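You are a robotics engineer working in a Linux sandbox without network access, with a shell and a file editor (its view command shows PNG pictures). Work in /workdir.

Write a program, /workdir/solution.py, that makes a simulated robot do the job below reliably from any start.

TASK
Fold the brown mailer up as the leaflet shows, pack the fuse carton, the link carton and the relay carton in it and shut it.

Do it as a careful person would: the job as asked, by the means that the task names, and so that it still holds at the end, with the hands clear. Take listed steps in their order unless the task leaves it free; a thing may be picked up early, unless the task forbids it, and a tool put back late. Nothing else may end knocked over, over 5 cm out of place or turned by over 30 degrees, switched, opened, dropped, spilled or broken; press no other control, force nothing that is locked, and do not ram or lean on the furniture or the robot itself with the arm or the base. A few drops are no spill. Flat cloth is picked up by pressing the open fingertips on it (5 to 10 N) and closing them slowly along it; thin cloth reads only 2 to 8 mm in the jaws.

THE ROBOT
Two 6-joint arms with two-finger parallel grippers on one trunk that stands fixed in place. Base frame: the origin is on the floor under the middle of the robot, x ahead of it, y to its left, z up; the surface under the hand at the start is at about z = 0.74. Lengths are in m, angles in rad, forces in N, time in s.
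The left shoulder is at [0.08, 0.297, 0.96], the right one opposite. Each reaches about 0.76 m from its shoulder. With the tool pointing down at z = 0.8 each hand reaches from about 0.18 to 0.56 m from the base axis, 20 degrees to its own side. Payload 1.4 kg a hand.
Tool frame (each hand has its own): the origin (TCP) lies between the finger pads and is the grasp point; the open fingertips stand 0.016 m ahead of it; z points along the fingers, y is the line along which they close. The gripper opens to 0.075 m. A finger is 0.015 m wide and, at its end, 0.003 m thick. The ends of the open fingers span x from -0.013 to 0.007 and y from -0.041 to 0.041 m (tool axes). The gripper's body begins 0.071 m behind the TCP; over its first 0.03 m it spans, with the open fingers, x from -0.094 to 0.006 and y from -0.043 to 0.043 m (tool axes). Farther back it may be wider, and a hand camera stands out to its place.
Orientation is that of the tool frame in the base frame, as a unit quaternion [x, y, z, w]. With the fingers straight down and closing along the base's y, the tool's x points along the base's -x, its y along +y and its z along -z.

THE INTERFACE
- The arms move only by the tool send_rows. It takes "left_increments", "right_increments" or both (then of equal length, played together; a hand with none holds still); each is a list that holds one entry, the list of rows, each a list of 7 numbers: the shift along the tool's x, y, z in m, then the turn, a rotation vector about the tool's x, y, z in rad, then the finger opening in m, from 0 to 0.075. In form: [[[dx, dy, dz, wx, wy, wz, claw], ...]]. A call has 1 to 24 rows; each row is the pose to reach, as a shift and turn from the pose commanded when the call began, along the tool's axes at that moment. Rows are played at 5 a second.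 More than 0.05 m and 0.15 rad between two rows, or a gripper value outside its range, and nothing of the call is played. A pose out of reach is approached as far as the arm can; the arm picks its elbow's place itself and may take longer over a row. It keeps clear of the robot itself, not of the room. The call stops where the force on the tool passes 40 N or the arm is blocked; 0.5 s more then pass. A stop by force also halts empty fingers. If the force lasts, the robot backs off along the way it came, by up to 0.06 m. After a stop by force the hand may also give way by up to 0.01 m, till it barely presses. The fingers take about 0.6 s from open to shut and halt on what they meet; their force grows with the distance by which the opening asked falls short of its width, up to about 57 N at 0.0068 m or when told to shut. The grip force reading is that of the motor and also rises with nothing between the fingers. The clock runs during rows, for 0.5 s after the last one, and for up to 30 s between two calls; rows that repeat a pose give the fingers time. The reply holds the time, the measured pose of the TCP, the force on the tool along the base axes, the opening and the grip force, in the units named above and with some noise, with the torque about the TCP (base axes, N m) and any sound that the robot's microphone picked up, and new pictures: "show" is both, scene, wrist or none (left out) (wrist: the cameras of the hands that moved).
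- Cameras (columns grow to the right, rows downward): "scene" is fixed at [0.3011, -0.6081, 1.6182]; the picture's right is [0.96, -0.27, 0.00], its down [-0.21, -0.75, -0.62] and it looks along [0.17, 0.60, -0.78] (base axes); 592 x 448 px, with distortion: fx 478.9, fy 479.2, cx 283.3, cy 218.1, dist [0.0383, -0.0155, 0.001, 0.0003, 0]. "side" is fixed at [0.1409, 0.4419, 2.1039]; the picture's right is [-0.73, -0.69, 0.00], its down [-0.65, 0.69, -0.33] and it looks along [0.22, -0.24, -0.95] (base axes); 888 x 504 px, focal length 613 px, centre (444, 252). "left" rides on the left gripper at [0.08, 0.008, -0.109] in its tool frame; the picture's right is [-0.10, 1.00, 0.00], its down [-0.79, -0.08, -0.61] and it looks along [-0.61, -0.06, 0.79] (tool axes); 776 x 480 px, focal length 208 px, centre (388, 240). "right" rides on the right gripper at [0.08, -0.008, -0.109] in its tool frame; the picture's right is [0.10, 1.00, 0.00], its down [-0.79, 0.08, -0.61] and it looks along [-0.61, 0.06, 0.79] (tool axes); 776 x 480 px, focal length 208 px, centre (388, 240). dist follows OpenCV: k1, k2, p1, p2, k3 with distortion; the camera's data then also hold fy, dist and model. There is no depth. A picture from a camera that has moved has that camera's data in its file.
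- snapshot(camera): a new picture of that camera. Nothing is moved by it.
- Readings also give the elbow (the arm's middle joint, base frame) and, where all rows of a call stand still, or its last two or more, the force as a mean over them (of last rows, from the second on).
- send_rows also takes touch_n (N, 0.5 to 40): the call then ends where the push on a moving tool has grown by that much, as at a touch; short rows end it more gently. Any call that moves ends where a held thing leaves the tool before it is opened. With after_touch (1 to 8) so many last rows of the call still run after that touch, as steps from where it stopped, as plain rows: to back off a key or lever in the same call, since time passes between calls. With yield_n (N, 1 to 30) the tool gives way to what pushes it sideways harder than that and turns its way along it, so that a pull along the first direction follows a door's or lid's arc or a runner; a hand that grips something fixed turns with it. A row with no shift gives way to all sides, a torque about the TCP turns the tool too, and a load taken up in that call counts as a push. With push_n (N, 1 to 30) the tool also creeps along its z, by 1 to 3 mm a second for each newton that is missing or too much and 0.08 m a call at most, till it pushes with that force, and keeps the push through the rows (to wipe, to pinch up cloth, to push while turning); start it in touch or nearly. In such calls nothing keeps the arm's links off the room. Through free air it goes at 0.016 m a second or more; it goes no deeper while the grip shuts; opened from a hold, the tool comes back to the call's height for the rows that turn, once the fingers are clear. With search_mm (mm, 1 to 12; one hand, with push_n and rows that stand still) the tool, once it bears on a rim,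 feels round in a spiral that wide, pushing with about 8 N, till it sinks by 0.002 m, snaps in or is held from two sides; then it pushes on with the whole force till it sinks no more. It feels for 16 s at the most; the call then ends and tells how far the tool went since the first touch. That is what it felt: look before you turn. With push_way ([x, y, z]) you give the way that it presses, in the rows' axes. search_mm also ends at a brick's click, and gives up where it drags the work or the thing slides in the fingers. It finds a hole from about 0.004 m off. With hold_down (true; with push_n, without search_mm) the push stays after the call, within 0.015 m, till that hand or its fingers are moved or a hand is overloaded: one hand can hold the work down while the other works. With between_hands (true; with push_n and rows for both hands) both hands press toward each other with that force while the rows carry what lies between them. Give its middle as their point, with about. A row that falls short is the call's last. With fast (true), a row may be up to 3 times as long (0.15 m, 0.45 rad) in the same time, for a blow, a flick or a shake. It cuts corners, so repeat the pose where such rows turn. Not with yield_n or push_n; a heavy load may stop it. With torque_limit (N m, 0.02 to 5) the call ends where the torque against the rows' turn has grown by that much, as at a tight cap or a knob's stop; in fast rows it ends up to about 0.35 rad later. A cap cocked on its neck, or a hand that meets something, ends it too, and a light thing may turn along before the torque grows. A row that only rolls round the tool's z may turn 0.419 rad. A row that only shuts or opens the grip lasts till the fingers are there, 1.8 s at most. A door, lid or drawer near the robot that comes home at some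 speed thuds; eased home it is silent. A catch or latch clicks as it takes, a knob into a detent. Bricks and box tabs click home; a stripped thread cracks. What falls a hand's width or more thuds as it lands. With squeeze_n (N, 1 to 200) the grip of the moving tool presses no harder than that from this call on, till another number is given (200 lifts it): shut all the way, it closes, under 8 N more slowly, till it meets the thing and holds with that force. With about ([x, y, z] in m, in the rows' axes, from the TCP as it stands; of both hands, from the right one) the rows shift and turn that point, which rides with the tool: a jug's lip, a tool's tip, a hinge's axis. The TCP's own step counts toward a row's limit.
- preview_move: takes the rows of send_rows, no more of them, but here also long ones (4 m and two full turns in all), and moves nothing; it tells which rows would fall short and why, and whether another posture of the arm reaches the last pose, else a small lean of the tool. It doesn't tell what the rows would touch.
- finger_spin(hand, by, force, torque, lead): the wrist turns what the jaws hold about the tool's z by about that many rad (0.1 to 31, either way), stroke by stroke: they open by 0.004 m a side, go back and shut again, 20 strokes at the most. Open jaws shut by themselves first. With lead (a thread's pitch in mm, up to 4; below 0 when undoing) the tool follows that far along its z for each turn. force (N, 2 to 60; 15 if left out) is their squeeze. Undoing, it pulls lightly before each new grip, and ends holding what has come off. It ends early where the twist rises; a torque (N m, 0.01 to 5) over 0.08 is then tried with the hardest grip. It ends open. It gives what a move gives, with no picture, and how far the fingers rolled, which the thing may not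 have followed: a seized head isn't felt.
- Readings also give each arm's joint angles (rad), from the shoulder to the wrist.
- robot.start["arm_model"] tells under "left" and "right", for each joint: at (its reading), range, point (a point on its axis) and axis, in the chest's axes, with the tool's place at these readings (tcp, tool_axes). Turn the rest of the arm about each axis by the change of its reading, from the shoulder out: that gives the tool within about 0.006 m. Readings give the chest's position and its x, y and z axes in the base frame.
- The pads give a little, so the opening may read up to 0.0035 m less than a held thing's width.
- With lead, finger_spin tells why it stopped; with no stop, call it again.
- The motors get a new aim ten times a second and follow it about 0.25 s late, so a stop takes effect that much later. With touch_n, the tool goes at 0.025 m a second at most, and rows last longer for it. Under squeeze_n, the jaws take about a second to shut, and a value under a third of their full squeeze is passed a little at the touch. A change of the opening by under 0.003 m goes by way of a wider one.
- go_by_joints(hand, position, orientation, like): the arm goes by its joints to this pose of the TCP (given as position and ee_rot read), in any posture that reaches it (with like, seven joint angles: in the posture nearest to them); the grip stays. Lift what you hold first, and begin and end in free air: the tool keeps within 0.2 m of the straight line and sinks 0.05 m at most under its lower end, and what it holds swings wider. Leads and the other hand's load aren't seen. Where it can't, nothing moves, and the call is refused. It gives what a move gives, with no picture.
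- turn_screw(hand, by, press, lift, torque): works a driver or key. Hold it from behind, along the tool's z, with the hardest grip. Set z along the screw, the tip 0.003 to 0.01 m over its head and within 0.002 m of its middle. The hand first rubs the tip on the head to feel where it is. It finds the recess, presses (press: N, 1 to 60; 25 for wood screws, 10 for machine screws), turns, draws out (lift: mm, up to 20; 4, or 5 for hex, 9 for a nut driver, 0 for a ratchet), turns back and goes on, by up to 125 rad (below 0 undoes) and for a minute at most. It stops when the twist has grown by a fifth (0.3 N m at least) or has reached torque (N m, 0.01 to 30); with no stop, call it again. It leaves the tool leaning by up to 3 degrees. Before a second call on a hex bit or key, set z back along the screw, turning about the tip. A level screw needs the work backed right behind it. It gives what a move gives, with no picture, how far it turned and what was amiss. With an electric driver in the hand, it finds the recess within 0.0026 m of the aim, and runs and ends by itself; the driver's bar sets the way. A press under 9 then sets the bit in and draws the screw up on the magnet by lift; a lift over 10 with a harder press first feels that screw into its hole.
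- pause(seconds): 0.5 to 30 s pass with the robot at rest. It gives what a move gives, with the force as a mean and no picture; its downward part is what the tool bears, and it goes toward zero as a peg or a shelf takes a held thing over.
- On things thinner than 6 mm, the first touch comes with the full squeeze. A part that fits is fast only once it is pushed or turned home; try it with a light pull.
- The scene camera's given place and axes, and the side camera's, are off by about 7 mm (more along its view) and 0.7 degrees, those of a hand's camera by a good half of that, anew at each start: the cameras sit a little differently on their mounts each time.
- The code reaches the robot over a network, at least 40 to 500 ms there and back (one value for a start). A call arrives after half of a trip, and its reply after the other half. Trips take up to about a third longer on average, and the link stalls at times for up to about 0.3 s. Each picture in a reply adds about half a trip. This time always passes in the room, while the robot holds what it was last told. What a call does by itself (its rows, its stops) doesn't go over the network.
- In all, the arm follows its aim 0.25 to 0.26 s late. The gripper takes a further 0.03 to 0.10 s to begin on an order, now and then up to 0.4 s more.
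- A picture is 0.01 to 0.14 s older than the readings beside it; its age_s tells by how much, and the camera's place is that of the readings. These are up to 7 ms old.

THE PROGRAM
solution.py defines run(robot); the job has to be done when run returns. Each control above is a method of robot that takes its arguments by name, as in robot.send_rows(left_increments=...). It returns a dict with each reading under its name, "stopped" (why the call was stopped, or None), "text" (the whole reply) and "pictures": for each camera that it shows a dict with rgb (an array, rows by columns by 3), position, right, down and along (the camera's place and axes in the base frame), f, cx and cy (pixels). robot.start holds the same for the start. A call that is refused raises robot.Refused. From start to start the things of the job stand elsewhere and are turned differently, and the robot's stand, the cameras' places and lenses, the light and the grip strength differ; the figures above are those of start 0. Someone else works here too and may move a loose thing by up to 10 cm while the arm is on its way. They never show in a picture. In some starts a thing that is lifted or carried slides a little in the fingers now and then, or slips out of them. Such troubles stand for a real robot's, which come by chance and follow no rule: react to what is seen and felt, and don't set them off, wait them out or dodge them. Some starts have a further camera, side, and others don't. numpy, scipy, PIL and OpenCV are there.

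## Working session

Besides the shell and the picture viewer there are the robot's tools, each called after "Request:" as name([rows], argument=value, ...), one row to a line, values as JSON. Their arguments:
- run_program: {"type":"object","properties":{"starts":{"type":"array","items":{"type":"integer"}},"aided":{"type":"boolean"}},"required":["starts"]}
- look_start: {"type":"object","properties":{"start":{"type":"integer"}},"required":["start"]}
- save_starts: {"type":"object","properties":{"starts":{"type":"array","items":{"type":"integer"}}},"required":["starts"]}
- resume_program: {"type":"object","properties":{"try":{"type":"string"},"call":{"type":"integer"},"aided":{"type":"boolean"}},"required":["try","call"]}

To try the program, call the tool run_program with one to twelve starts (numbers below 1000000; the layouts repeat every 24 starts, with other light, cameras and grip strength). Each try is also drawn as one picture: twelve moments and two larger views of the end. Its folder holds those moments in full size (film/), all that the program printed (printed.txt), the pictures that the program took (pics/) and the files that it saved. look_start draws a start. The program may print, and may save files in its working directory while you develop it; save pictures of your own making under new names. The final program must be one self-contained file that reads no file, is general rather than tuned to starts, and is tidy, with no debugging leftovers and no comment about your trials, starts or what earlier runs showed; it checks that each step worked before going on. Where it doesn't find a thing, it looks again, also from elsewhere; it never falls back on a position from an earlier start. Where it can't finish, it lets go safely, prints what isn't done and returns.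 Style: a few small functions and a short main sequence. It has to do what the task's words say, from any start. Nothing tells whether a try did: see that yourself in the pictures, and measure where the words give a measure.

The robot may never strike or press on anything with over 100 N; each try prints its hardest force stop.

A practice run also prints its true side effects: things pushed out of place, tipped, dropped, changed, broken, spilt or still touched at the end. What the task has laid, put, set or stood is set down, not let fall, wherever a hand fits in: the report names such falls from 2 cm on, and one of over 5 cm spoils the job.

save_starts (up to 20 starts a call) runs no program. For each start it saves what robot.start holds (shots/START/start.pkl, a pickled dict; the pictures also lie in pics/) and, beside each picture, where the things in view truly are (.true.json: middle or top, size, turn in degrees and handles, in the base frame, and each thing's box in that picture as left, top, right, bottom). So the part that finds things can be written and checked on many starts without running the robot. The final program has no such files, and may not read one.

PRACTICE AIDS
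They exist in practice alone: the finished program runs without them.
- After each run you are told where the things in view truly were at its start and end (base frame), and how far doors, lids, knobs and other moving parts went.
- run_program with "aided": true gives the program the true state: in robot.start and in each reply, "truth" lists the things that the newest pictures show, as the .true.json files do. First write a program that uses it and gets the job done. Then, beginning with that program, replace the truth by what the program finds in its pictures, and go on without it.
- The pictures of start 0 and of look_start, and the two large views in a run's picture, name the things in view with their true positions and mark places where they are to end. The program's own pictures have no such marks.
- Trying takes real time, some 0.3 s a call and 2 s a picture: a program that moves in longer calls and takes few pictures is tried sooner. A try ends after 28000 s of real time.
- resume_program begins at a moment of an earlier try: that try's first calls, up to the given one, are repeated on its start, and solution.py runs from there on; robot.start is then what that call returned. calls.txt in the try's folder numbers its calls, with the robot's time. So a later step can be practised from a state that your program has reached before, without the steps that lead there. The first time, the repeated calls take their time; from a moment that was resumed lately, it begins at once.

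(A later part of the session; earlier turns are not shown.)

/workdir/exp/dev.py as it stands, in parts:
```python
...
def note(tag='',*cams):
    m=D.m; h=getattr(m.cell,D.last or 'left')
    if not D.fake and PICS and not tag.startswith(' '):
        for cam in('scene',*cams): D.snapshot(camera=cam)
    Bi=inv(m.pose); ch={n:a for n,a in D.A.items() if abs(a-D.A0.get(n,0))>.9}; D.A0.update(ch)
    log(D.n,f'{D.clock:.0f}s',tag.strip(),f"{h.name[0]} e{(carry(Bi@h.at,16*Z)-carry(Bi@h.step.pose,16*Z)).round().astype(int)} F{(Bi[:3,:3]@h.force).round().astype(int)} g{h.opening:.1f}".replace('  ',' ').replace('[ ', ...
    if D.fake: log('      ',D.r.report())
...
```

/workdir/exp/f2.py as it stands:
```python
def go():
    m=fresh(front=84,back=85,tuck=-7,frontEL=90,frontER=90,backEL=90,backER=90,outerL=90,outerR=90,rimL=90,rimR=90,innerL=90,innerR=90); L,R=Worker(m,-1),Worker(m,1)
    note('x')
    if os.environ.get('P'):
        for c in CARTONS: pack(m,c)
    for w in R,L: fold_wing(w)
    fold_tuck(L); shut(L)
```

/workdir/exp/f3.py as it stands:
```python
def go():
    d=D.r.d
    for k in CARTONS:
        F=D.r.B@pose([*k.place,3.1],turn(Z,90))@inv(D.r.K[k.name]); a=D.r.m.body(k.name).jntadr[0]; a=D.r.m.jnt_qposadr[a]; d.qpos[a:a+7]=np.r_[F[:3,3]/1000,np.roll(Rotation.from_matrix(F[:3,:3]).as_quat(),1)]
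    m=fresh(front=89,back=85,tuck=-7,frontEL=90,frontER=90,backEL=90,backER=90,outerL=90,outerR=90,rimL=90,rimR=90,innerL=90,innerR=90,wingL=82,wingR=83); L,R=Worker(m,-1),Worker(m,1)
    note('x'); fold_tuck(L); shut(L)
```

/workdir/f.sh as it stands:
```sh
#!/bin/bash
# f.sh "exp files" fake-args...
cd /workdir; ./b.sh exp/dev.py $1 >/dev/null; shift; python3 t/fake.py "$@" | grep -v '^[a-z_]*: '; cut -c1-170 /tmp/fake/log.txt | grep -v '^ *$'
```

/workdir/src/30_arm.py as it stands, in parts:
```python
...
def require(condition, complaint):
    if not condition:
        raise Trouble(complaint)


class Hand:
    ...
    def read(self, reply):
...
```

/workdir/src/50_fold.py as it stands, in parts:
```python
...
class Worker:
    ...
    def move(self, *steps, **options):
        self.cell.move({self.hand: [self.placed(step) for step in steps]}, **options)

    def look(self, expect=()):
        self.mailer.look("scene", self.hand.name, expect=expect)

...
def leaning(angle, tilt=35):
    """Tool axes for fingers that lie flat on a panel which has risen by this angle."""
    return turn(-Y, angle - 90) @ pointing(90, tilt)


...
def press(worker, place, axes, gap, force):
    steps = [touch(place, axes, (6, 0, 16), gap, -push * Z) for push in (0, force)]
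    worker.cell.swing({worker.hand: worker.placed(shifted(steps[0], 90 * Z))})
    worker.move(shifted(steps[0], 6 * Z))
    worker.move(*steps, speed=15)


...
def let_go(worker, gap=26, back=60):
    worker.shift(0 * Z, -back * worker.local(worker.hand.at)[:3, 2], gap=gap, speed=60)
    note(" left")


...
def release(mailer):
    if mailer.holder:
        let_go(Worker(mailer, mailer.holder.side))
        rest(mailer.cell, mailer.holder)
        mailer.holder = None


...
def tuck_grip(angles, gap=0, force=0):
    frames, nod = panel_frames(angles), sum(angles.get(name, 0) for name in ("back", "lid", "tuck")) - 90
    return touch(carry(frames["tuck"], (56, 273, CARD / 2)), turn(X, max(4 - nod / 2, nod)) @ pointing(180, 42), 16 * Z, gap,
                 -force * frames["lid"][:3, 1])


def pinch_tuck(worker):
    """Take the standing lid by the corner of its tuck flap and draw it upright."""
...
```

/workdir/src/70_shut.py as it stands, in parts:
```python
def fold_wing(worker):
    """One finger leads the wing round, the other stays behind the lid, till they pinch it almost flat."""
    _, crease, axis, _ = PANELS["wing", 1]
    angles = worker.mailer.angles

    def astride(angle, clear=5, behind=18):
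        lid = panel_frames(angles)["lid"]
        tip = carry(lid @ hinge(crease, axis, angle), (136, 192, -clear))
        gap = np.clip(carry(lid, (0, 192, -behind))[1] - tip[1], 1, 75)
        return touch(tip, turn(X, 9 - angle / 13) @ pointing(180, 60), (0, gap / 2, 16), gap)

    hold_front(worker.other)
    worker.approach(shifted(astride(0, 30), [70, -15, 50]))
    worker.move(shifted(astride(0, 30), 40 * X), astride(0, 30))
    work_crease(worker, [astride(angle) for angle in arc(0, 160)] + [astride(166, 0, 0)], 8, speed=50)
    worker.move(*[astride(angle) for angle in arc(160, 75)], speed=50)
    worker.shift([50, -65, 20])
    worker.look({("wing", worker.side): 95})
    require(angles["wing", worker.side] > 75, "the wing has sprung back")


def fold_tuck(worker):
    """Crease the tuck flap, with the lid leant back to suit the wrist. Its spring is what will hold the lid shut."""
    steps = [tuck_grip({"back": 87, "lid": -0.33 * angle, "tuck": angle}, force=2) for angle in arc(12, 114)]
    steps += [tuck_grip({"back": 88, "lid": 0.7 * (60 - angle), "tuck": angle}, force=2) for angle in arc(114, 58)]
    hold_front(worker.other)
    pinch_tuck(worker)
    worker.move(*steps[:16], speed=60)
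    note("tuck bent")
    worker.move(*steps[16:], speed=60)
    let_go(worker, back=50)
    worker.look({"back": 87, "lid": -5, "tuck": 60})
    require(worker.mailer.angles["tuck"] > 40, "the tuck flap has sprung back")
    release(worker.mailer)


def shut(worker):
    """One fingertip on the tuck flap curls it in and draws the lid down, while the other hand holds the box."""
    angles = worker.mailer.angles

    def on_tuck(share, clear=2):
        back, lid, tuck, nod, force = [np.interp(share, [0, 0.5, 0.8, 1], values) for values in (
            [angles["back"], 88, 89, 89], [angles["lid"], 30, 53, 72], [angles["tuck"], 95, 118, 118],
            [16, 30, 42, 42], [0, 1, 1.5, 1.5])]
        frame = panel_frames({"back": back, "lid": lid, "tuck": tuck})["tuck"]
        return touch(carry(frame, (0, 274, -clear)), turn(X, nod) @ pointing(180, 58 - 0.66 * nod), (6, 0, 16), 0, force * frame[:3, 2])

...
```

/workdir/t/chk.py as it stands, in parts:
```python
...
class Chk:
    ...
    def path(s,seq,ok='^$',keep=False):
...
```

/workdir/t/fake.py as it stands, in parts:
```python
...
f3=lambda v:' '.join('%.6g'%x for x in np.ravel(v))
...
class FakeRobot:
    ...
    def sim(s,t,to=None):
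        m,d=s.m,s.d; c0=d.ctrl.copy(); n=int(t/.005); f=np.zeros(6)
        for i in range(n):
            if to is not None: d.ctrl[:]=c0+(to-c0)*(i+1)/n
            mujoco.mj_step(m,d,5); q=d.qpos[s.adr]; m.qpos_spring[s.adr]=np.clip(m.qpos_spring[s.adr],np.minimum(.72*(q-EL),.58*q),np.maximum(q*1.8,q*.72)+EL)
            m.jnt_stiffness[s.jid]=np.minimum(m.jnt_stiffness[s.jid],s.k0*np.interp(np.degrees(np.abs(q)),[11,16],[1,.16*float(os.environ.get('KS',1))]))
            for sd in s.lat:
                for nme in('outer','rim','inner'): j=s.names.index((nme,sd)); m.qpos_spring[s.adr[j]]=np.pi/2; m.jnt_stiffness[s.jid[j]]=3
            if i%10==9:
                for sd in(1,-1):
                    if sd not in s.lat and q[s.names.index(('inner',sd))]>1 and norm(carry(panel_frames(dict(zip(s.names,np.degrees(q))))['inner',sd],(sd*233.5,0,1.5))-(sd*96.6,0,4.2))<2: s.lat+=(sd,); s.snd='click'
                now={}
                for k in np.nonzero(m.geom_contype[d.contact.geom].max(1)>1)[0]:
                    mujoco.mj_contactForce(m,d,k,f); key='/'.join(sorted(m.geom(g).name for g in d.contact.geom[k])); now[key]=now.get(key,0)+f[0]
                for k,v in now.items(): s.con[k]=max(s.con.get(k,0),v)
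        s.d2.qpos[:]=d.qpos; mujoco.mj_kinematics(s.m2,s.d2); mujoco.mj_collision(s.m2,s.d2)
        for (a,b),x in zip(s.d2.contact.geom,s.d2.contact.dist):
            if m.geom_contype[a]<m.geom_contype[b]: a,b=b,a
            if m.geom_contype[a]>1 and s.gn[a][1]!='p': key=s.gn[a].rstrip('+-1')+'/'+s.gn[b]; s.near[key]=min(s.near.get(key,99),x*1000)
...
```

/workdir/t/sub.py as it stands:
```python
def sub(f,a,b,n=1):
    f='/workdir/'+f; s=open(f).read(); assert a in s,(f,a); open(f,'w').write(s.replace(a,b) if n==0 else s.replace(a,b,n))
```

```bash
cd /workdir; cat runs/055*/log.txt | cut -c1-330 
```

```text
  # 560 {'heard': 'click, click'} 
560 1044s p10 l e[-1 -2 -3] F[1 1 10] g0.1 (414, -3, -89, 0) frontER=90 front=90 outerR=90 rimR=81 frontEL=90 innerR=98 outerL=90 backER=90 back=85 rimL=81 innerL=98 backEL=90 wingL=81 lid=-3 wingR=83 tuck=57
561 1046s p18 l e[-1 -2 -4] F[0 0 17] g0.1  rimL=84 innerL=96
562 1047s p26 l e[-3 -3 -7] F[1 -2 23] g0.1  rimL=94 innerL=86
564 1047s x l e[-3 -3 -7] F[1 -2 23] g0.1  
566 1052s up l e[0 -5 2] F[1 -4 -2] g60.4  rimL=93
570    look 566 0.34 [ 1. -2.  0.] backER-5 frontER-8 backEL-10 frontEL-8 outerL+9 rimL-10 innerL+21 outerR+3 rimR-6 innerR-6 wingR-4 wingL+17 BAD 
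573 1062s hold front l e[-1 0 -2] F[0 2 10] g2.7 (413, -3, -89, 0) 
577    look 396 0.29 [-1. -1.  0.] front-3 tuck-4 backER-5 frontER-8 backEL-7 frontEL-6 outerL+9 rimL-10 outerR+4 rimR-6 innerR-6  
  # 580 {'stopped in row 2 (right hand)': 'the held thing left the tool; the commanded pose is now the measured one'} stopped in row 2 (right hand): the held thing left the tool; the commanded pose is now the measured one
  # 581 {'stopped in row 1 (right hand)': 'the held thing left the tool; the commanded pose is now the measured one'} stopped in row 1 (right hand): the held thing left the tool; the commanded pose is now the measured one
584 1087s over l e[-1 0 -2] F[-2 -1 8] g2.7  wingR=168 tuck=21
589    look 494 0.33 [-0. -0.  1.] front-3 tuck+17 backER-6 frontER-8 backEL-8 frontEL-6 outerL+4 rimL-12 rimR-6 innerR-6 wingR+7 BAD 
591 1099s left l e[0 -2 -1] F[0 1 -2] g26.7  lid=-6 wingR=100
596    look 469 0.49 [-0. -0.  0.] backER-7 frontER-9 backEL-8 frontEL-6 rimL-14 rimR-8 innerR-6 wingR+7  
599 1110s hold front r e[0 1 0] F[-2 3 9] g2.6  tuck=38
603    look 281 0.24 [ 2. -2.  0.] front-3 backER-7 frontER-9 backEL-8 frontEL-8 rimL-14 rimR-9 innerR-6 wingR+10 lid-3  
608 1133s over l e[-1 2 1] F[-3 -1 2] g13.7  wingL=170 lid=-4 tuck=22
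613    look 348 0.31 [ 2. -1.  1.] front-4 backER-8 frontER-9 backEL-8 frontEL-8 rimL-14 outerR+7 rimR-8 innerR-5 wingR+9 wingL-6  
617    look 403 0.37 [ 2. -0.  1.] front-3 backER-8 frontER-9 backEL-9 frontEL-9 rimL-14 outerR+3 rimR-9 innerR-5 wingR+7 wingL-7  
620 1149s upright l e[2 15 6] F[-2 -1 8] g2.2  wingL=101 lid=-6 tuck=20
622 1153s tuck bent l e[2 -4 -1] F[-5 -3 6] g2.2  lid=-38 tuck=115
624 1158s left l e[1 1 0] F[2 2 0] g26.0 (413, -3, -88, 0) lid=0 tuck=60
627    look 545 0.3 [ 1. -1. -0.] tuck-28 backER-7 frontER-9 backEL-10 frontEL-6 rimL-14 outerR+5 rimR-13 innerR-5 wingR+7 wingL-8 lid-10 BAD 
628 1163s left r e[1 0 -2] F[1 -1 -1] g25.5  lid=-9
636    look 576 0.28 [ 1. -0. -0.] front-3 backER-7 frontER-12 backEL-10 frontEL-9 rimL-14 rimR-18 innerR-4 wingR+6 wingL-8 BAD 
638 1178s on tuck l e[0 1 -1] F[1 3 1] g0.0  
639 1180s in 0.2 l e[1 2 2] F[1 4 1] g0.0  lid=5 tuck=71
640 1182s in 0.4 l e[3 3 3] F[1 3 2] g0.0  lid=14 tuck=91
641 1184s in 0.6 l e[2 5 7] F[-2 -3 2] g0.0  back=87 lid=24 tuck=102
642 1187s in 0.8 l e[-1 1 1] F[-1 1 3] g0.0  lid=1 tuck=60
643 1189s in 1.0 l e[0 3 3] F[1 0 2] g0.0  
645 1189s in l e[0 3 3] F[1 0 2] g0.0  
646 1192s off l e[0 -1 0] F[1 2 -3] g0.0  
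649 1198s pressed l e[-8 -10 -9] F[-4 -3 0] g0.0  
657    look 624 0.4 [-0.  1. -0.] tuck+20 backER-10 frontER-8 backEL-10 frontEL-9 rimL-18 rimR-3 innerR-4 wingR+6 wingL-8 lid+87 BAD 
658 1231s shut l e[0 0 0] F[0 2 0] g59.9  
TROUBLE the lid has come up again
END 658 1231s real 529s (413, -3, -88, 0) {'fuse carton': (414, 52, 757, 179, 0), 'link carton': (415, -50, 755, 2, 0), 'relay carton': (417, 3, 758, 2, 0)} frontER=90 front=90 outerR=90 rimR=81 frontEL=90 innerR=98 outerL=90 backER=90 back=88 rimL=92 innerL=87 backEL=90 wingL=100 lid=1 wingR=100 tuck=60
```

```bash
cd /workdir
python3 - <<'E'
import sys; sys.path.insert(0,'t')
from sub import sub
sub('t/fake.py',"np.interp(np.degrees(np.abs(q)),[11,16]","np.interp(np.degrees(q),[11,16]")
f='src/70_shut.py'
s=open(f).read()
i,j=s.index('def fold_tuck('),s.index('def shut(')
s=s[:i]+'''def hold_rim(worker):
    release(worker.mailer)
    press(worker, np.array([101, -15, 66]), leaning(70, 20), 0, 16)


def fold_tuck(worker):
    """Crease the tuck flap, with the lid leant back to suit the wrist, then the lid."""
    def bend(*stages):
        worker.move(*[tuck_grip({"back": 88, "lid": lid, "tuck": tuck}, force=2)
                      for pair in zip(stages, stages[1:]) for lid, tuck in np.linspace(*pair, 12)], speed=70)

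    pinch_tuck(worker)
    bend((0, 12), (48, 20), (0, 12))
    note(" lid bent")
    bend((0, 12), (-37, 114))
    note(" tuck bent")
    bend((-37, 114), (12, 58))
    let_go(worker, 40, 60)
    worker.look({"back": 88, "lid": 8, "tuck": 60})
    note("free")
    require(worker.mailer.angles["tuck"] > 40, "the tuck flap has sprung back")


'''+s[j:]
s=s.replace('''    release(worker.mailer)
    press(worker.other, np.array([101, -35, 66]), leaning(70, 20), 0, 14)
''','')
s=s.replace('''    bend((0, 12), (48, 20), (0, 12))
    note(" lid bent")
    bend((0, 12), (-37, 114))
    note(" tuck bent")
    bend((-37, 114), (12, 58))
''','''    bend((0, 12), (-37, 114))
    note(" tuck bent")
    bend((-37, 114), (48, 28))
    note(" lid bent")
    bend((48, 28), (30, 44))
''').replace('"lid": 8, "tuck": 60','"lid": 28, "tuck": 46').replace('["tuck"] > 40','["tuck"] > 25')
s=s.replace('[angles["lid"], 30, 53, 72]','[angles["lid"], 40, 53, 72]')
open(f,'w').write(s)
sub('exp/f3.py',"fold_tuck(L)","hold_rim(R); fold_tuck(L)"); sub('exp/f3.py',"wingL=82,wingR=83","wingL=99,wingR=99")
sub('exp/f2.py',"fold_tuck(L)","hold_rim(R); fold_tuck(L)")
E
KS=.5 ./f.sh exp/f3.py 22 425 0 -90 | sed 's/Rf\/\(outerR\|innerR\|front_earR\):[0-9]* *//g'
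```

```text
dry run ok
2 3s x l e[0 0 0] F[0 0 0] g60.0 (425, 0, -90, 0) front=90 back=84 tuck=-7 frontER=90 backER=90 outerR=90 rimR=90 innerR=90 wingR=99 frontEL=90 backEL=90 outerL=90 rimL=9
10 16s upright l e[0 -5 0] F[0 -1 6] g3.1  back=89 lid=3 tuck=0
       Rf/rimR:20N Lf/tuck:92N 
11 19s tuck bent l e[7 -2 14] F[-6 -9 11] g3.1 (440, 1, -96, 0) back=83 lid=-15 tuck=101
       Lf/wingL:31N Rf/rimR:20N Lf/tuck:78N 
12 24s lid bent l e[-7 3 -6] F[1 3 -3] g3.0 (433, 4, -93, 0) back=91 lid=49 tuck=23
       Rf/rimR:17N Lf/wingL:14N Lf/tuck:74N 
14 29s left l e[0 0 0] F[1 0 -2] g40.0 (432, 3, -93, 0) lid=30 tuck=59
       Rf/rimR:12N Lf/tuck:66N 
15 29s free l e[0 0 0] F[1 0 -1] g40.0  
       Rf/rimR:8N 
18 34s on tuck l e[0 0 0] F[0 0 0] g-4.0 (432, 4, -93, 0) tuck=60
       Rf/rimR:17N Lf/tuck:0N 
19 35s in 0.2 l e[0 -1 0] F[0 1 0] g-4.0  back=89 lid=37 tuck=68
       Lf/tuck:0N
20 36s in 0.4 l e[0 -1 0] F[0 0 1] g-4.0  back=84 lid=46 tuck=77
       Lf/tuck:1N
21 37s in 0.6 l e[0 0 0] F[-1 -1 2] g-4.0  lid=52 tuck=93
       Lf/tuck:2N
22 38s in 0.8 l e[0 0 1] F[-1 -2 2] g-4.0 (432, 3, -93, 0) lid=60 tuck=108
       Lf/tuck:2N
23 40s in 1.0 l e[1 1 1] F[0 -2 1] g-3.9 (439, 3, -93, 0) lid=78 tuck=98
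       Lf/tuck:2N Lf/front:2
23 40s in l e[1 1 1] F[0 -2 1] g-3.9  
24 43s off l e[0 0 0] F[0 1 -1] g-4.0  front=84 back=87 lid=76 tuck=93
       Lf/tuck:2N Lf/front:1N
26 49s pressed l e[-2 -3 -3] F[0 0 6] g-3.9  front=89 back=91 lid=91 tuck=89
       Lf/lid:6N Lf/tuck:7
31 59s shut l e[0 0 0] F[0 0 0] g60.0  
       Lf/lid:6N Rf/rimR:0 Lf/tuck:9
END 31 59s real 14s (439, 3, -93, 0) {'fuse carton': (437, 51, 743, -2, 0), 'link carton': (436, -41, 743, -2, 0), 'relay carton': (437, 7, 743, -2, 0)} front=89 back=91 
!! 31 dry run ok
```

```bash
cd /workdir && python3 - <<'E'
import sys; sys.path.insert(0,'t')
from sub import sub
f='src/70_shut.py'
sub(f,'(-37, 114)','(-10, 86)',0)
sub(f,'[astride(166, 0, 0)], 8,','[astride(163, 0, 0)], 8,')
sub(f,'(30, 44)','(30, 42)')
sub(f,'"lid": 28, "tuck": 46','"lid": 30, "tuck": 42')
sub(f,'[0, 0.5, 0.8, 1]','[0, 0.45, 0.75, 1]')
sub(f,'[16, 30, 42, 42]','[8, 30, 42, 42]')
E
for k in 1 .4; do KS=$k ./f.sh exp/f3.py 22 425 0 -90 | sed 's/Rf\/\(innerR\|front_earR\):[0-9]* *//g' | tail -n +3; done
```

```text
10 16s upright l e[0 -5 0] F[0 -1 6] g3.1  back=89 lid=4 tuck=0
       Rf/rimR:20N Lf/tuck:61N Rf/outerR:1 
11 19s tuck bent l e[0 0 0] F[-1 -1 2] g3.1  back=84 lid=-3 tuck=84
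       Rf/rimR:18N Lf/tuck:67N Rf/outerR:1 
12 22s lid bent l e[0 2 5] F[2 0 1] g3.0 (424, 0, -90, 0) back=91 lid=41 tuck=34
       Rf/rimR:22N Rbody/tuck:10N Lf/tuck:67N Rf/outerR:1 RF/wingR:9
14 27s left l e[0 0 0] F[2 0 -2] g40.0 (434, 4, -95, 0) back=87 lid=26 tuck=47
       Rf/rimR:18N Rbody/tuck:8N Lf/tuck:67N Rf/outerR:1 RF/wingR:9
15 27s free l e[0 0 0] F[1 0 -1] g40.0  
       Rf/rimR:15N Rf/outerR:1 
18 32s on tuck l e[0 0 0] F[0 1 0] g-4.0  back=88
       Rf/rimR:13N Lf/tuck:1N Rf/outerR:1 
19 33s in 0.2 l e[1 -1 0] F[0 0 1] g-4.0  back=87 lid=37 tuck=56
       Rf/rimR:14N Lf/tuck:1N Rf/outerR:1 
20 34s in 0.4 l e[1 -2 0] F[0 -1 2] g-4.0  back=84 lid=49 tuck=72
       Rf/rimR:15N Lf/tuck:3N Rf/outerR:1 
21 36s in 0.6 l e[2 -2 1] F[0 -2 2] g-3.9 (443, 2, -94, 0) lid=60 tuck=74
       Lf/tuck:4N
22 37s in 0.8 l e[2 1 2] F[0 -2 2] g-4.0 (454, 2, -94, 0) lid=71 tuck=68
       Lf/tuck:3N
23 38s in 1.0 l e[2 1 2] F[0 -2 2] g-3.9 (458, 2, -94, 0) back=86 lid=82 tuck=64
       Lf/tuck:2N Lf/front:6
23 38s in l e[2 1 2] F[0 -2 2] g-3.9  
24 40s off l e[0 0 0] F[0 1 -1] g-4.0 (459, 2, -94, 0) back=90 lid=51 tuck=47
       Lf/tuck:2N Lf/front:8
26 46s pressed l e[-4 -13 -10] F[1 -1 1] g-4.0 (478, 1, -95, 0) back=91 lid=74 tuck=62
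       Lf/tuck:2N
31 57s shut l e[0 0 0] F[0 0 0] g60.0 (479, 0, -94, 0) back=90 lid=51 tuck=47
       Lf/tuck:2N Rf/outerR:2 Rf/rimR:2 Rf/front:5 
TROUBLE the lid has come up again
END 31 57s real 14s (479, 0, -94, 0) {'fuse carton': (468, 46, 743, -3, 0), 'link carton': (462, -45, 743, -4, 0), 'relay carton': (465, 3, 743, -4, 0)} front=89 back=90 
!! 31 dry run ok
10 16s upright l e[0 -5 0] F[-1 -1 6] g3.1  back=89 lid=3 tuck=1
       Rf/rimR:20N Lf/tuck:81N Rf/outerR:1 
11 19s tuck bent l e[0 0 1] F[0 -1 2] g3.1  back=84 lid=-3 tuck=84
       Rf/rimR:18N Lf/tuck:64N Rf/outerR:1 
12 22s lid bent l e[0 0 1] F[2 -1 1] g3.0  back=88 lid=47 tuck=29
       Rf/rimR:21N Lf/tuck:67N Rbody/tuck:6N Rf/outerR:1 RF/wingR:9
14 26s left l e[0 0 0] F[2 0 -2] g40.0 (433, 2, -94, 0) back=90 lid=34 tuck=48
       Rf/rimR:21N Rbody/tuck:7N Lf/tuck:69N Rf/outerR:1 RF/wingR:9
15 27s free l e[0 0 0] F[1 0 -1] g40.0  
       Rf/rimR:16N Rf/outerR:1 
18 32s on tuck l e[0 0 0] F[0 0 0] g-4.0 (432, 3, -94, 0) back=91
       Rf/rimR:17N Lf/tuck:1 Rf/outerR:1 
19 33s in 0.2 l e[0 -1 -1] F[0 1 0] g-4.0  lid=41 tuck=53
       Rf/rimR:9N Lf/tuck:1N Rf/outerR:1 
20 34s in 0.4 l e[0 -1 0] F[0 0 1] g-4.0 (432, 2, -94, 0) back=84 lid=54 tuck=64
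       Rf/rimR:8N Lf/tuck:1N Rf/outerR:1 
21 35s in 0.6 l e[1 -1 0] F[0 -2 2] g-3.9 (433, 2, -94, 0) lid=61 tuck=91
       Rf/rimR:8N Lf/tuck:3N Rf/outerR:1 
22 36s in 0.8 l e[1 -1 0] F[0 -3 2] g-3.9  lid=71 tuck=110
       Rf/rimR:7N Lf/tuck:3N Rf/outerR:1 
23 38s in 1.0 l e[1 -1 0] F[-1 -4 2] g-3.9  lid=85
       Rf/rimR:7N Lf/tuck:5N Rf/outerR:1 Lf/front:4 Lf/lid:7
23 38s in l e[1 -1 0] F[-1 -4 2] g-3.9  
24 40s off l e[0 0 0] F[0 1 -1] g-4.0  front=84 back=88 lid=81 tuck=93
       Rf/rimR:16N Lf/tuck:3N Lf/front:0 Rf/outerR:1 Lf/lid:8
26 46s pressed l e[-2 -3 -3] F[0 0 6] g-3.9 (433, 3, -94, 0) front=89 back=91 lid=91 tuck=89
       Lf/lid:7N
31 57s shut l e[0 0 0] F[0 0 0] g60.0  
       Lf/lid:7N Rf/rimR:0 Rf/outerR:0 
END 31 57s real 14s (433, 3, -94, 0) {'fuse carton': (439, 48, 743, -4, 0), 'link carton': (434, -43, 743, -4, 0), 'relay carton': (436, 4, 743, -4, 0)} front=89 back=91 
!! 31 dry run ok
```

```bash
cd /workdir && ls && wc -l src/* exp/*
```

```text
__pycache__
b.sh
exp
f.sh
log.txt
pics
runs
shots
solution.py
src
start0
t
v
  102 src/10_kin.py
   47 src/20_model.py
  122 src/25_view.py
  157 src/30_arm.py
  106 src/40_see.py
  393 src/50_fold.py
   82 src/60_pack.py
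   79 src/70_shut.py
   47 src/90_main.py
  283 exp/50_fold_049.py
   52 exp/70_shut_two.py
   33 exp/cal.py
   95 exp/dev.py
   11 exp/e.py
   11 exp/e2.py
   14 exp/e_back.py
   10 exp/e_walls.py
    5 exp/f0.py
    4 exp/f1.py
    7 exp/f2.py
    6 exp/f3.py
    5 exp/fine.py
   66 exp/p.py
   33 exp/q.py
 1770 total
```

```bash
cd /workdir && cat src/10_kin.py src/20_model.py src/25_view.py
```

```text
import re
from collections import namedtuple
from functools import partial
from itertools import product

import cv2
import numpy as np
from numpy.linalg import inv, norm
from scipy.ndimage import map_coordinates
from scipy.optimize import least_squares
from scipy.spatial.transform import Rotation

TABLE = 740.0
X, Y, Z = np.eye(3)
WRIST = np.array([-44, 0, -166])


def turn(axis, degrees):
    return cv2.Rodrigues(np.radians(degrees) * np.asarray(axis, float))[0]


def pose(place=(0, 0, 0), axes=np.eye(3)):
    result = np.eye(4)
    result[:3, :3], result[:3, 3] = axes, place
    return result


def lying(x, y, heading):
    return pose([x, y, TABLE], turn(Z, heading))


def heading_of(frame):
    return np.degrees(np.arctan2(frame[1, 0], frame[0, 0]))


def hinge(point, axis, degrees):
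    axes = turn(axis, degrees)
    return pose(point - axes @ point, axes)


def carry(frame, points):
    return np.asarray(points, float) @ frame[:3, :3].T + frame[:3, 3]


def nudge(six):
    return pose(six[:3], cv2.Rodrigues(np.asarray(six[3:], float))[0])


def offset(start, end):
    """Shift and rotation vector from one pose to another, in the axes of the first."""
    step = np.linalg.inv(start) @ end
    return np.r_[step[:3, 3], Rotation.from_matrix(step[:3, :3]).as_rotvec()]


class Chain:
    """Kinematics of one arm."""

    def __init__(self, model, chest):
        self.used = [i for i, (low, high) in enumerate(model["range"]) if high > low]
        self.home = np.array(model["at"])[self.used]
        self.limits = np.array(model["range"])[self.used] + [0.01, -0.01]
        self.points = 1000 * (np.array(model["point"])[self.used] + chest)
        axes = np.array(model["axis"])[self.used]
        self.axes = axes / np.linalg.norm(axes, axis=1)[:, None]
        self.tool = pose(1000 * (np.array(model["tcp"]) + chest),
                         Rotation.from_matrix(np.transpose(model["tool_axes"])).as_matrix())

    def links(self, joints):
        frame, frames = np.eye(4), []
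        for point, axis, angle in zip(self.points, self.axes, np.degrees(joints - self.home)):
            frame = frame @ hinge(point, axis, angle)
            frames.append(frame)
        return np.array(frames)

    def forward(self, joints):
        """The tool's pose and its Jacobian."""
        frames = self.links(joints)
        tool = frames[-1] @ self.tool
        axes = np.einsum("nij,nj->ni", frames[:, :3, :3], self.axes)
        points = np.einsum("nij,nj->ni", frames[:, :3, :3], self.points) + frames[:, :3, 3]
        return tool, np.c_[np.cross(axes, tool[:3, 3] - points), axes].T

    def guess(self, goal):
        """The start posture, swung round toward a pose."""
        now, then = [np.arctan2(*(carry(p, WRIST) - self.points[0])[1::-1]) for p in (self.tool, goal)]
        return np.r_[self.home[0] + self.axes[0, 2] * (then - now), self.home[1:5], 0]

    def inverse(self, goal, joints, bend=lambda joints: joints):
        """Joint angles for a pose of the tool, or None where it is out of reach."""
        for _ in range(40):
            tool, jacobian = self.forward(bend(joints))
            miss = (offset(tool, goal).reshape(2, 3) @ tool[:3, :3].T).ravel()
            if np.abs(miss[:3]).max() < 0.02 and np.abs(miss[3:]).max() < 2e-4:
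                return joints
            step = np.linalg.lstsq(jacobian, miss, rcond=1e-7)[0]
            joints = np.clip(joints + step * min(1, 0.4 / np.abs(step).max()), *self.limits.T)
        return None


def pointing(heading, tilt, roll=0):
    """Tool axes: the fingers lean from straight down by tilt toward heading, then roll."""
    return turn(Z, heading) @ turn(Y, 180 - tilt) @ turn(Z, -roll)


# The blank as it lies flat, in mm: x to the right, y toward the lid, z up from the table.
CARD = 3.0
MIDDLE = np.array([0, 45, CARD])


def both_halves(half):
    return half + [(-x, y) for x, y in half[::-1]]


def blank_panels():
    """name: (parent, point on the crease, axis of the crease, outline)"""
    ear = [(100, 62), (151, 62), (154.5, 66), (154.5, 104), (130, 117.5), (100, 120)]
    panels = {
        "floor": (None, (0, 0), X, both_halves([(103.4, -59), (103.4, 59)])),
        "front": ("floor", (0, -59), -X, both_halves(
            [(4, -112), (8, -115), (10, -121.7), (100, -121.7), (100, -59)])),
        "back": ("floor", (0, 59), X, both_halves([(100, 59), (100, 121.8)])),
        "lid": ("back", (0, 121.8), X, both_halves([(92, 121.8), (92, 236.2)])),
        "tuck": ("lid", (0, 236.2), X, both_halves(
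            [(87.3, 236.2), (87.3, 271), (84.4, 282), (76, 290.4), (65, 293.3)])),
    }
    for side in (1, -1):
        for name, parent, crease, outline in [
            ("front ear", "front", 100, [(x, -y) for x, y in ear[::-1]]),
            ("back ear", "back", 100, ear),
            ("outer", "floor", 103.4, [(103.4, -60), (166.4, -60), (166.4, 60), (103.4, 60)]),
            ("rim", ("outer", side), 166.4, [(166.4, -56), (173.2, -56), (173.2, 56), (166.4, 56)]),
            ("inner", ("rim", side), 173.2, [(173.2, -56), (233.5, -53), (233.5, 53), (173.2, 56)]),
            ("wing", "lid", 92, [(92, 124), (102, 126), (115, 133), (130, 148), (146, 172),
                                 (146, 211), (92, 229.5)]),
        ]:
            panels[name, side] = (parent, (side * crease, 0), -side * Y,
                                  [(side * x, y) for x, y in outline[::side]])
    return {name: (parent, np.r_[point, CARD / 2], axis, np.array(outline, float))
            for name, (parent, point, axis, outline) in panels.items()}


PANELS = blank_panels()


def panel_frames(angles):
    frames = {None: np.eye(4)}
    for name, (parent, point, axis, _) in PANELS.items():
        frames[name] = frames[parent] @ hinge(point, axis, angles.get(name, 0))
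    return frames


def edge_samples():
    """Points along the edges of all panels: the panel's number, the point, and the way the edge runs."""
    samples = []
    for number, (*_, outline) in enumerate(PANELS.values()):
        for start, way in zip(outline, np.roll(outline, -1, 0) - outline):
            count = max(1, int(norm(way) / 5))
            samples += [(number, [*(start + way * (i + 0.5) / count), 0], [*(way / norm(way)), 0]) for i in range(count)]
    return [np.array(column) for column in zip(*samples)]


EDGES = edge_samples()
SLABS = [np.array([(x, y, z) for x, y in outline for z in (0, CARD)]) for *_, outline in PANELS.values()]


def camera_pose(picture):
    axes = np.transpose([picture["right"], picture["down"], picture["along"]])
    return pose(1000 * np.array(picture["position"]), Rotation.from_matrix(axes).as_matrix())


class View:
    """A picture, its colours, and the pose of its camera."""

    def __init__(self, picture, eye):
        self.eye = eye
        self.focal = np.array([picture["f"], picture.get("fy", picture["f"])])
        self.centre = np.array([picture["cx"], picture["cy"]])
        self.distortion = np.array(picture.get("dist", np.zeros(5)), float)
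        rgb = cv2.GaussianBlur(np.float32(picture["rgb"]), (0, 0), 0.6)
        self.hsv = cv2.cvtColor(rgb, cv2.COLOR_RGB2HSV)
        self.tint = (rgb[..., 0] - rgb[..., 1]) / (rgb.sum(2) + 20)
        self.table = (self.tint < -0.06) & self.coloured(170, 25, 0.15)
        self.card = (self.tint > 0.035) & self.coloured(31, 12, 0.22)
        self.cover = np.float32(self.card) - self.table

    def coloured(self, hue, spread, saturation):
        return (abs((self.hsv[..., 0] - hue + 180) % 360 - 180) < spread) & (self.hsv[..., 1] > saturation) & (self.hsv[..., 2] > 25)

    def project(self, points, frames=np.eye(4)):
        """Pixels of points that are given in one frame, or each in its own."""
        frames = inv(self.eye) @ frames
        points = np.einsum("...ij,...j->...i", frames[..., :3, :3], points) + frames[..., :3, 3]
        flat = points[..., :2] / np.maximum(points[..., 2:], 10)
        k1, k2, p1, p2, k3 = self.distortion
        square = np.minimum((flat ** 2).sum(-1, keepdims=True), 1.5)
        scale = 1 + square * (k1 + square * (k2 + square * k3)) + 2 * flat @ [[p2], [p1]]
        return self.centre + self.focal * (flat * scale + square * [p2, p1])

    def ground(self, pixels, height=0):
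        """Where the rays through pixels come down to a height over the table."""
        flat = cv2.undistortPoints(((pixels - self.centre) / self.focal).reshape(-1, 1, 2), np.eye(3), self.distortion)
        rays = np.c_[flat[:, 0], np.ones(len(flat))] @ self.eye[:3, :3].T
        return self.eye[:3, 3] + rays * (TABLE + height - self.eye[2, 3]) / np.minimum(rays[:, 2:], -0.01)

    def silhouette(self, frames):
        mask = np.zeros(self.tint.shape, np.uint8)
        counts = [len(slab) for slab in SLABS]
        pixels = np.int32(16 * self.project(np.concatenate(SLABS), np.repeat(frames, counts, 0)))
        for corners in np.split(pixels, np.cumsum(counts[:-1])):
            cv2.fillConvexPoly(mask, cv2.convexHull(corners), 1, shift=4)
        return mask

    def overlap(self, frames):
        """How much more card than table the picture shows where the panels would be."""
        mask = self.silhouette(frames)
        return cv2.mean(self.cover, mask)[0] * cv2.countNonZero(mask)

    def match(self, frames, reach):
        """Pair the panels' outline with nearby borders of card and table. Gives the misses as a function of frames."""
        panel, points, along = [np.concatenate([column, column]) for column in EDGES]
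        low, high, ahead = [self.project(points + shift, frames[panel]) for shift in (0, CARD * Z, along)]
        normal = (ahead - low)[:, ::-1] * np.repeat([[1, -1], [-1, 1]], len(panel) // 2, 0)
        normal /= norm(normal, axis=1, keepdims=True) + 1e-9
        points = points + np.outer(((high - low) * normal).sum(1) > 0, CARD * Z)
        pixels = self.project(points, frames[panel])
        free = map_coordinates(self.silhouette(frames), (pixels + 2.5 * normal).T[::-1], order=0, cval=1) == 0
        panel, points, pixels, normal = panel[free], points[free], pixels[free], normal[free]

        steps = np.arange(-reach - 2.5, reach + 2.6, 0.5)
        line = map_coordinates(self.tint, (pixels + steps[:, None, None] * normal).T[::-1], order=1)
        drop = (line[:, 4:-6] - line[:, 6:-4]) * (line[:, :-10] > 0.035) * (line[:, 10:] < -0.06)
        best, found = drop.argmax(1), drop.max(1) > 0.01
        ramp = np.take_along_axis(line, best[:, None] + np.arange(11), 1)[found]
        border = steps[best[found]] + (((ramp - ramp[:, -1:]) / (ramp[:, :1] - ramp[:, -1:])).clip(0, 1).sum(1) - 0.5) / 2
        return lambda frames: ((self.project(points[found], frames[panel[found]]) - pixels[found]) * normal[found]).sum(1) - border


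def fit_edges(views, arrange, spread, reaches):
    """The numbers, likely within spread, for which the panels that arrange gives fit the borders in the views."""
    numbers, unit = np.zeros(len(spread)), np.eye(len(spread))
    for reach in reaches:
        frames = arrange(numbers * spread)
        matches = [view.match(frames, reach) for view in views]

        def misses(numbers):
            frames = arrange(numbers * spread)
            return np.concatenate([match(frames) for match in matches])

        miss, change = misses(numbers), 0 * numbers
        slopes = np.array([misses(numbers + 1e-3 * way) - miss for way in unit]) / 1e-3
        for tolerance in np.geomspace(reach, reach / 5, 6):
            weighed = slopes * 0.2 / (1 + ((miss + change @ slopes) / tolerance) ** 2)
            change = -np.linalg.solve(weighed @ slopes.T + unit, weighed @ miss + numbers)
        numbers += change
    miss = misses(numbers)
    trace("fit", len(miss), np.median(abs(miss)).round(2), numbers.round(1) if len(numbers) == 18 else "")
    if len(miss) < 40 or np.median(abs(miss)) > 1.2:
        raise Trouble("the mailer's outline is not found in the pictures")


def climb(merit, numbers, steps):
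    """Change one number after another, by ever smaller steps, as long as the merit grows."""
    numbers, best = np.array(numbers, float), merit(numbers)
    for scale in (4, 2, 1):
        before = None
        while best != before:
            before = best
            for change in np.r_[np.diag(steps), -np.diag(steps)] * scale:
                if (value := merit(numbers + change)) > best:
                    numbers, best = numbers + change, value
    return numbers
```

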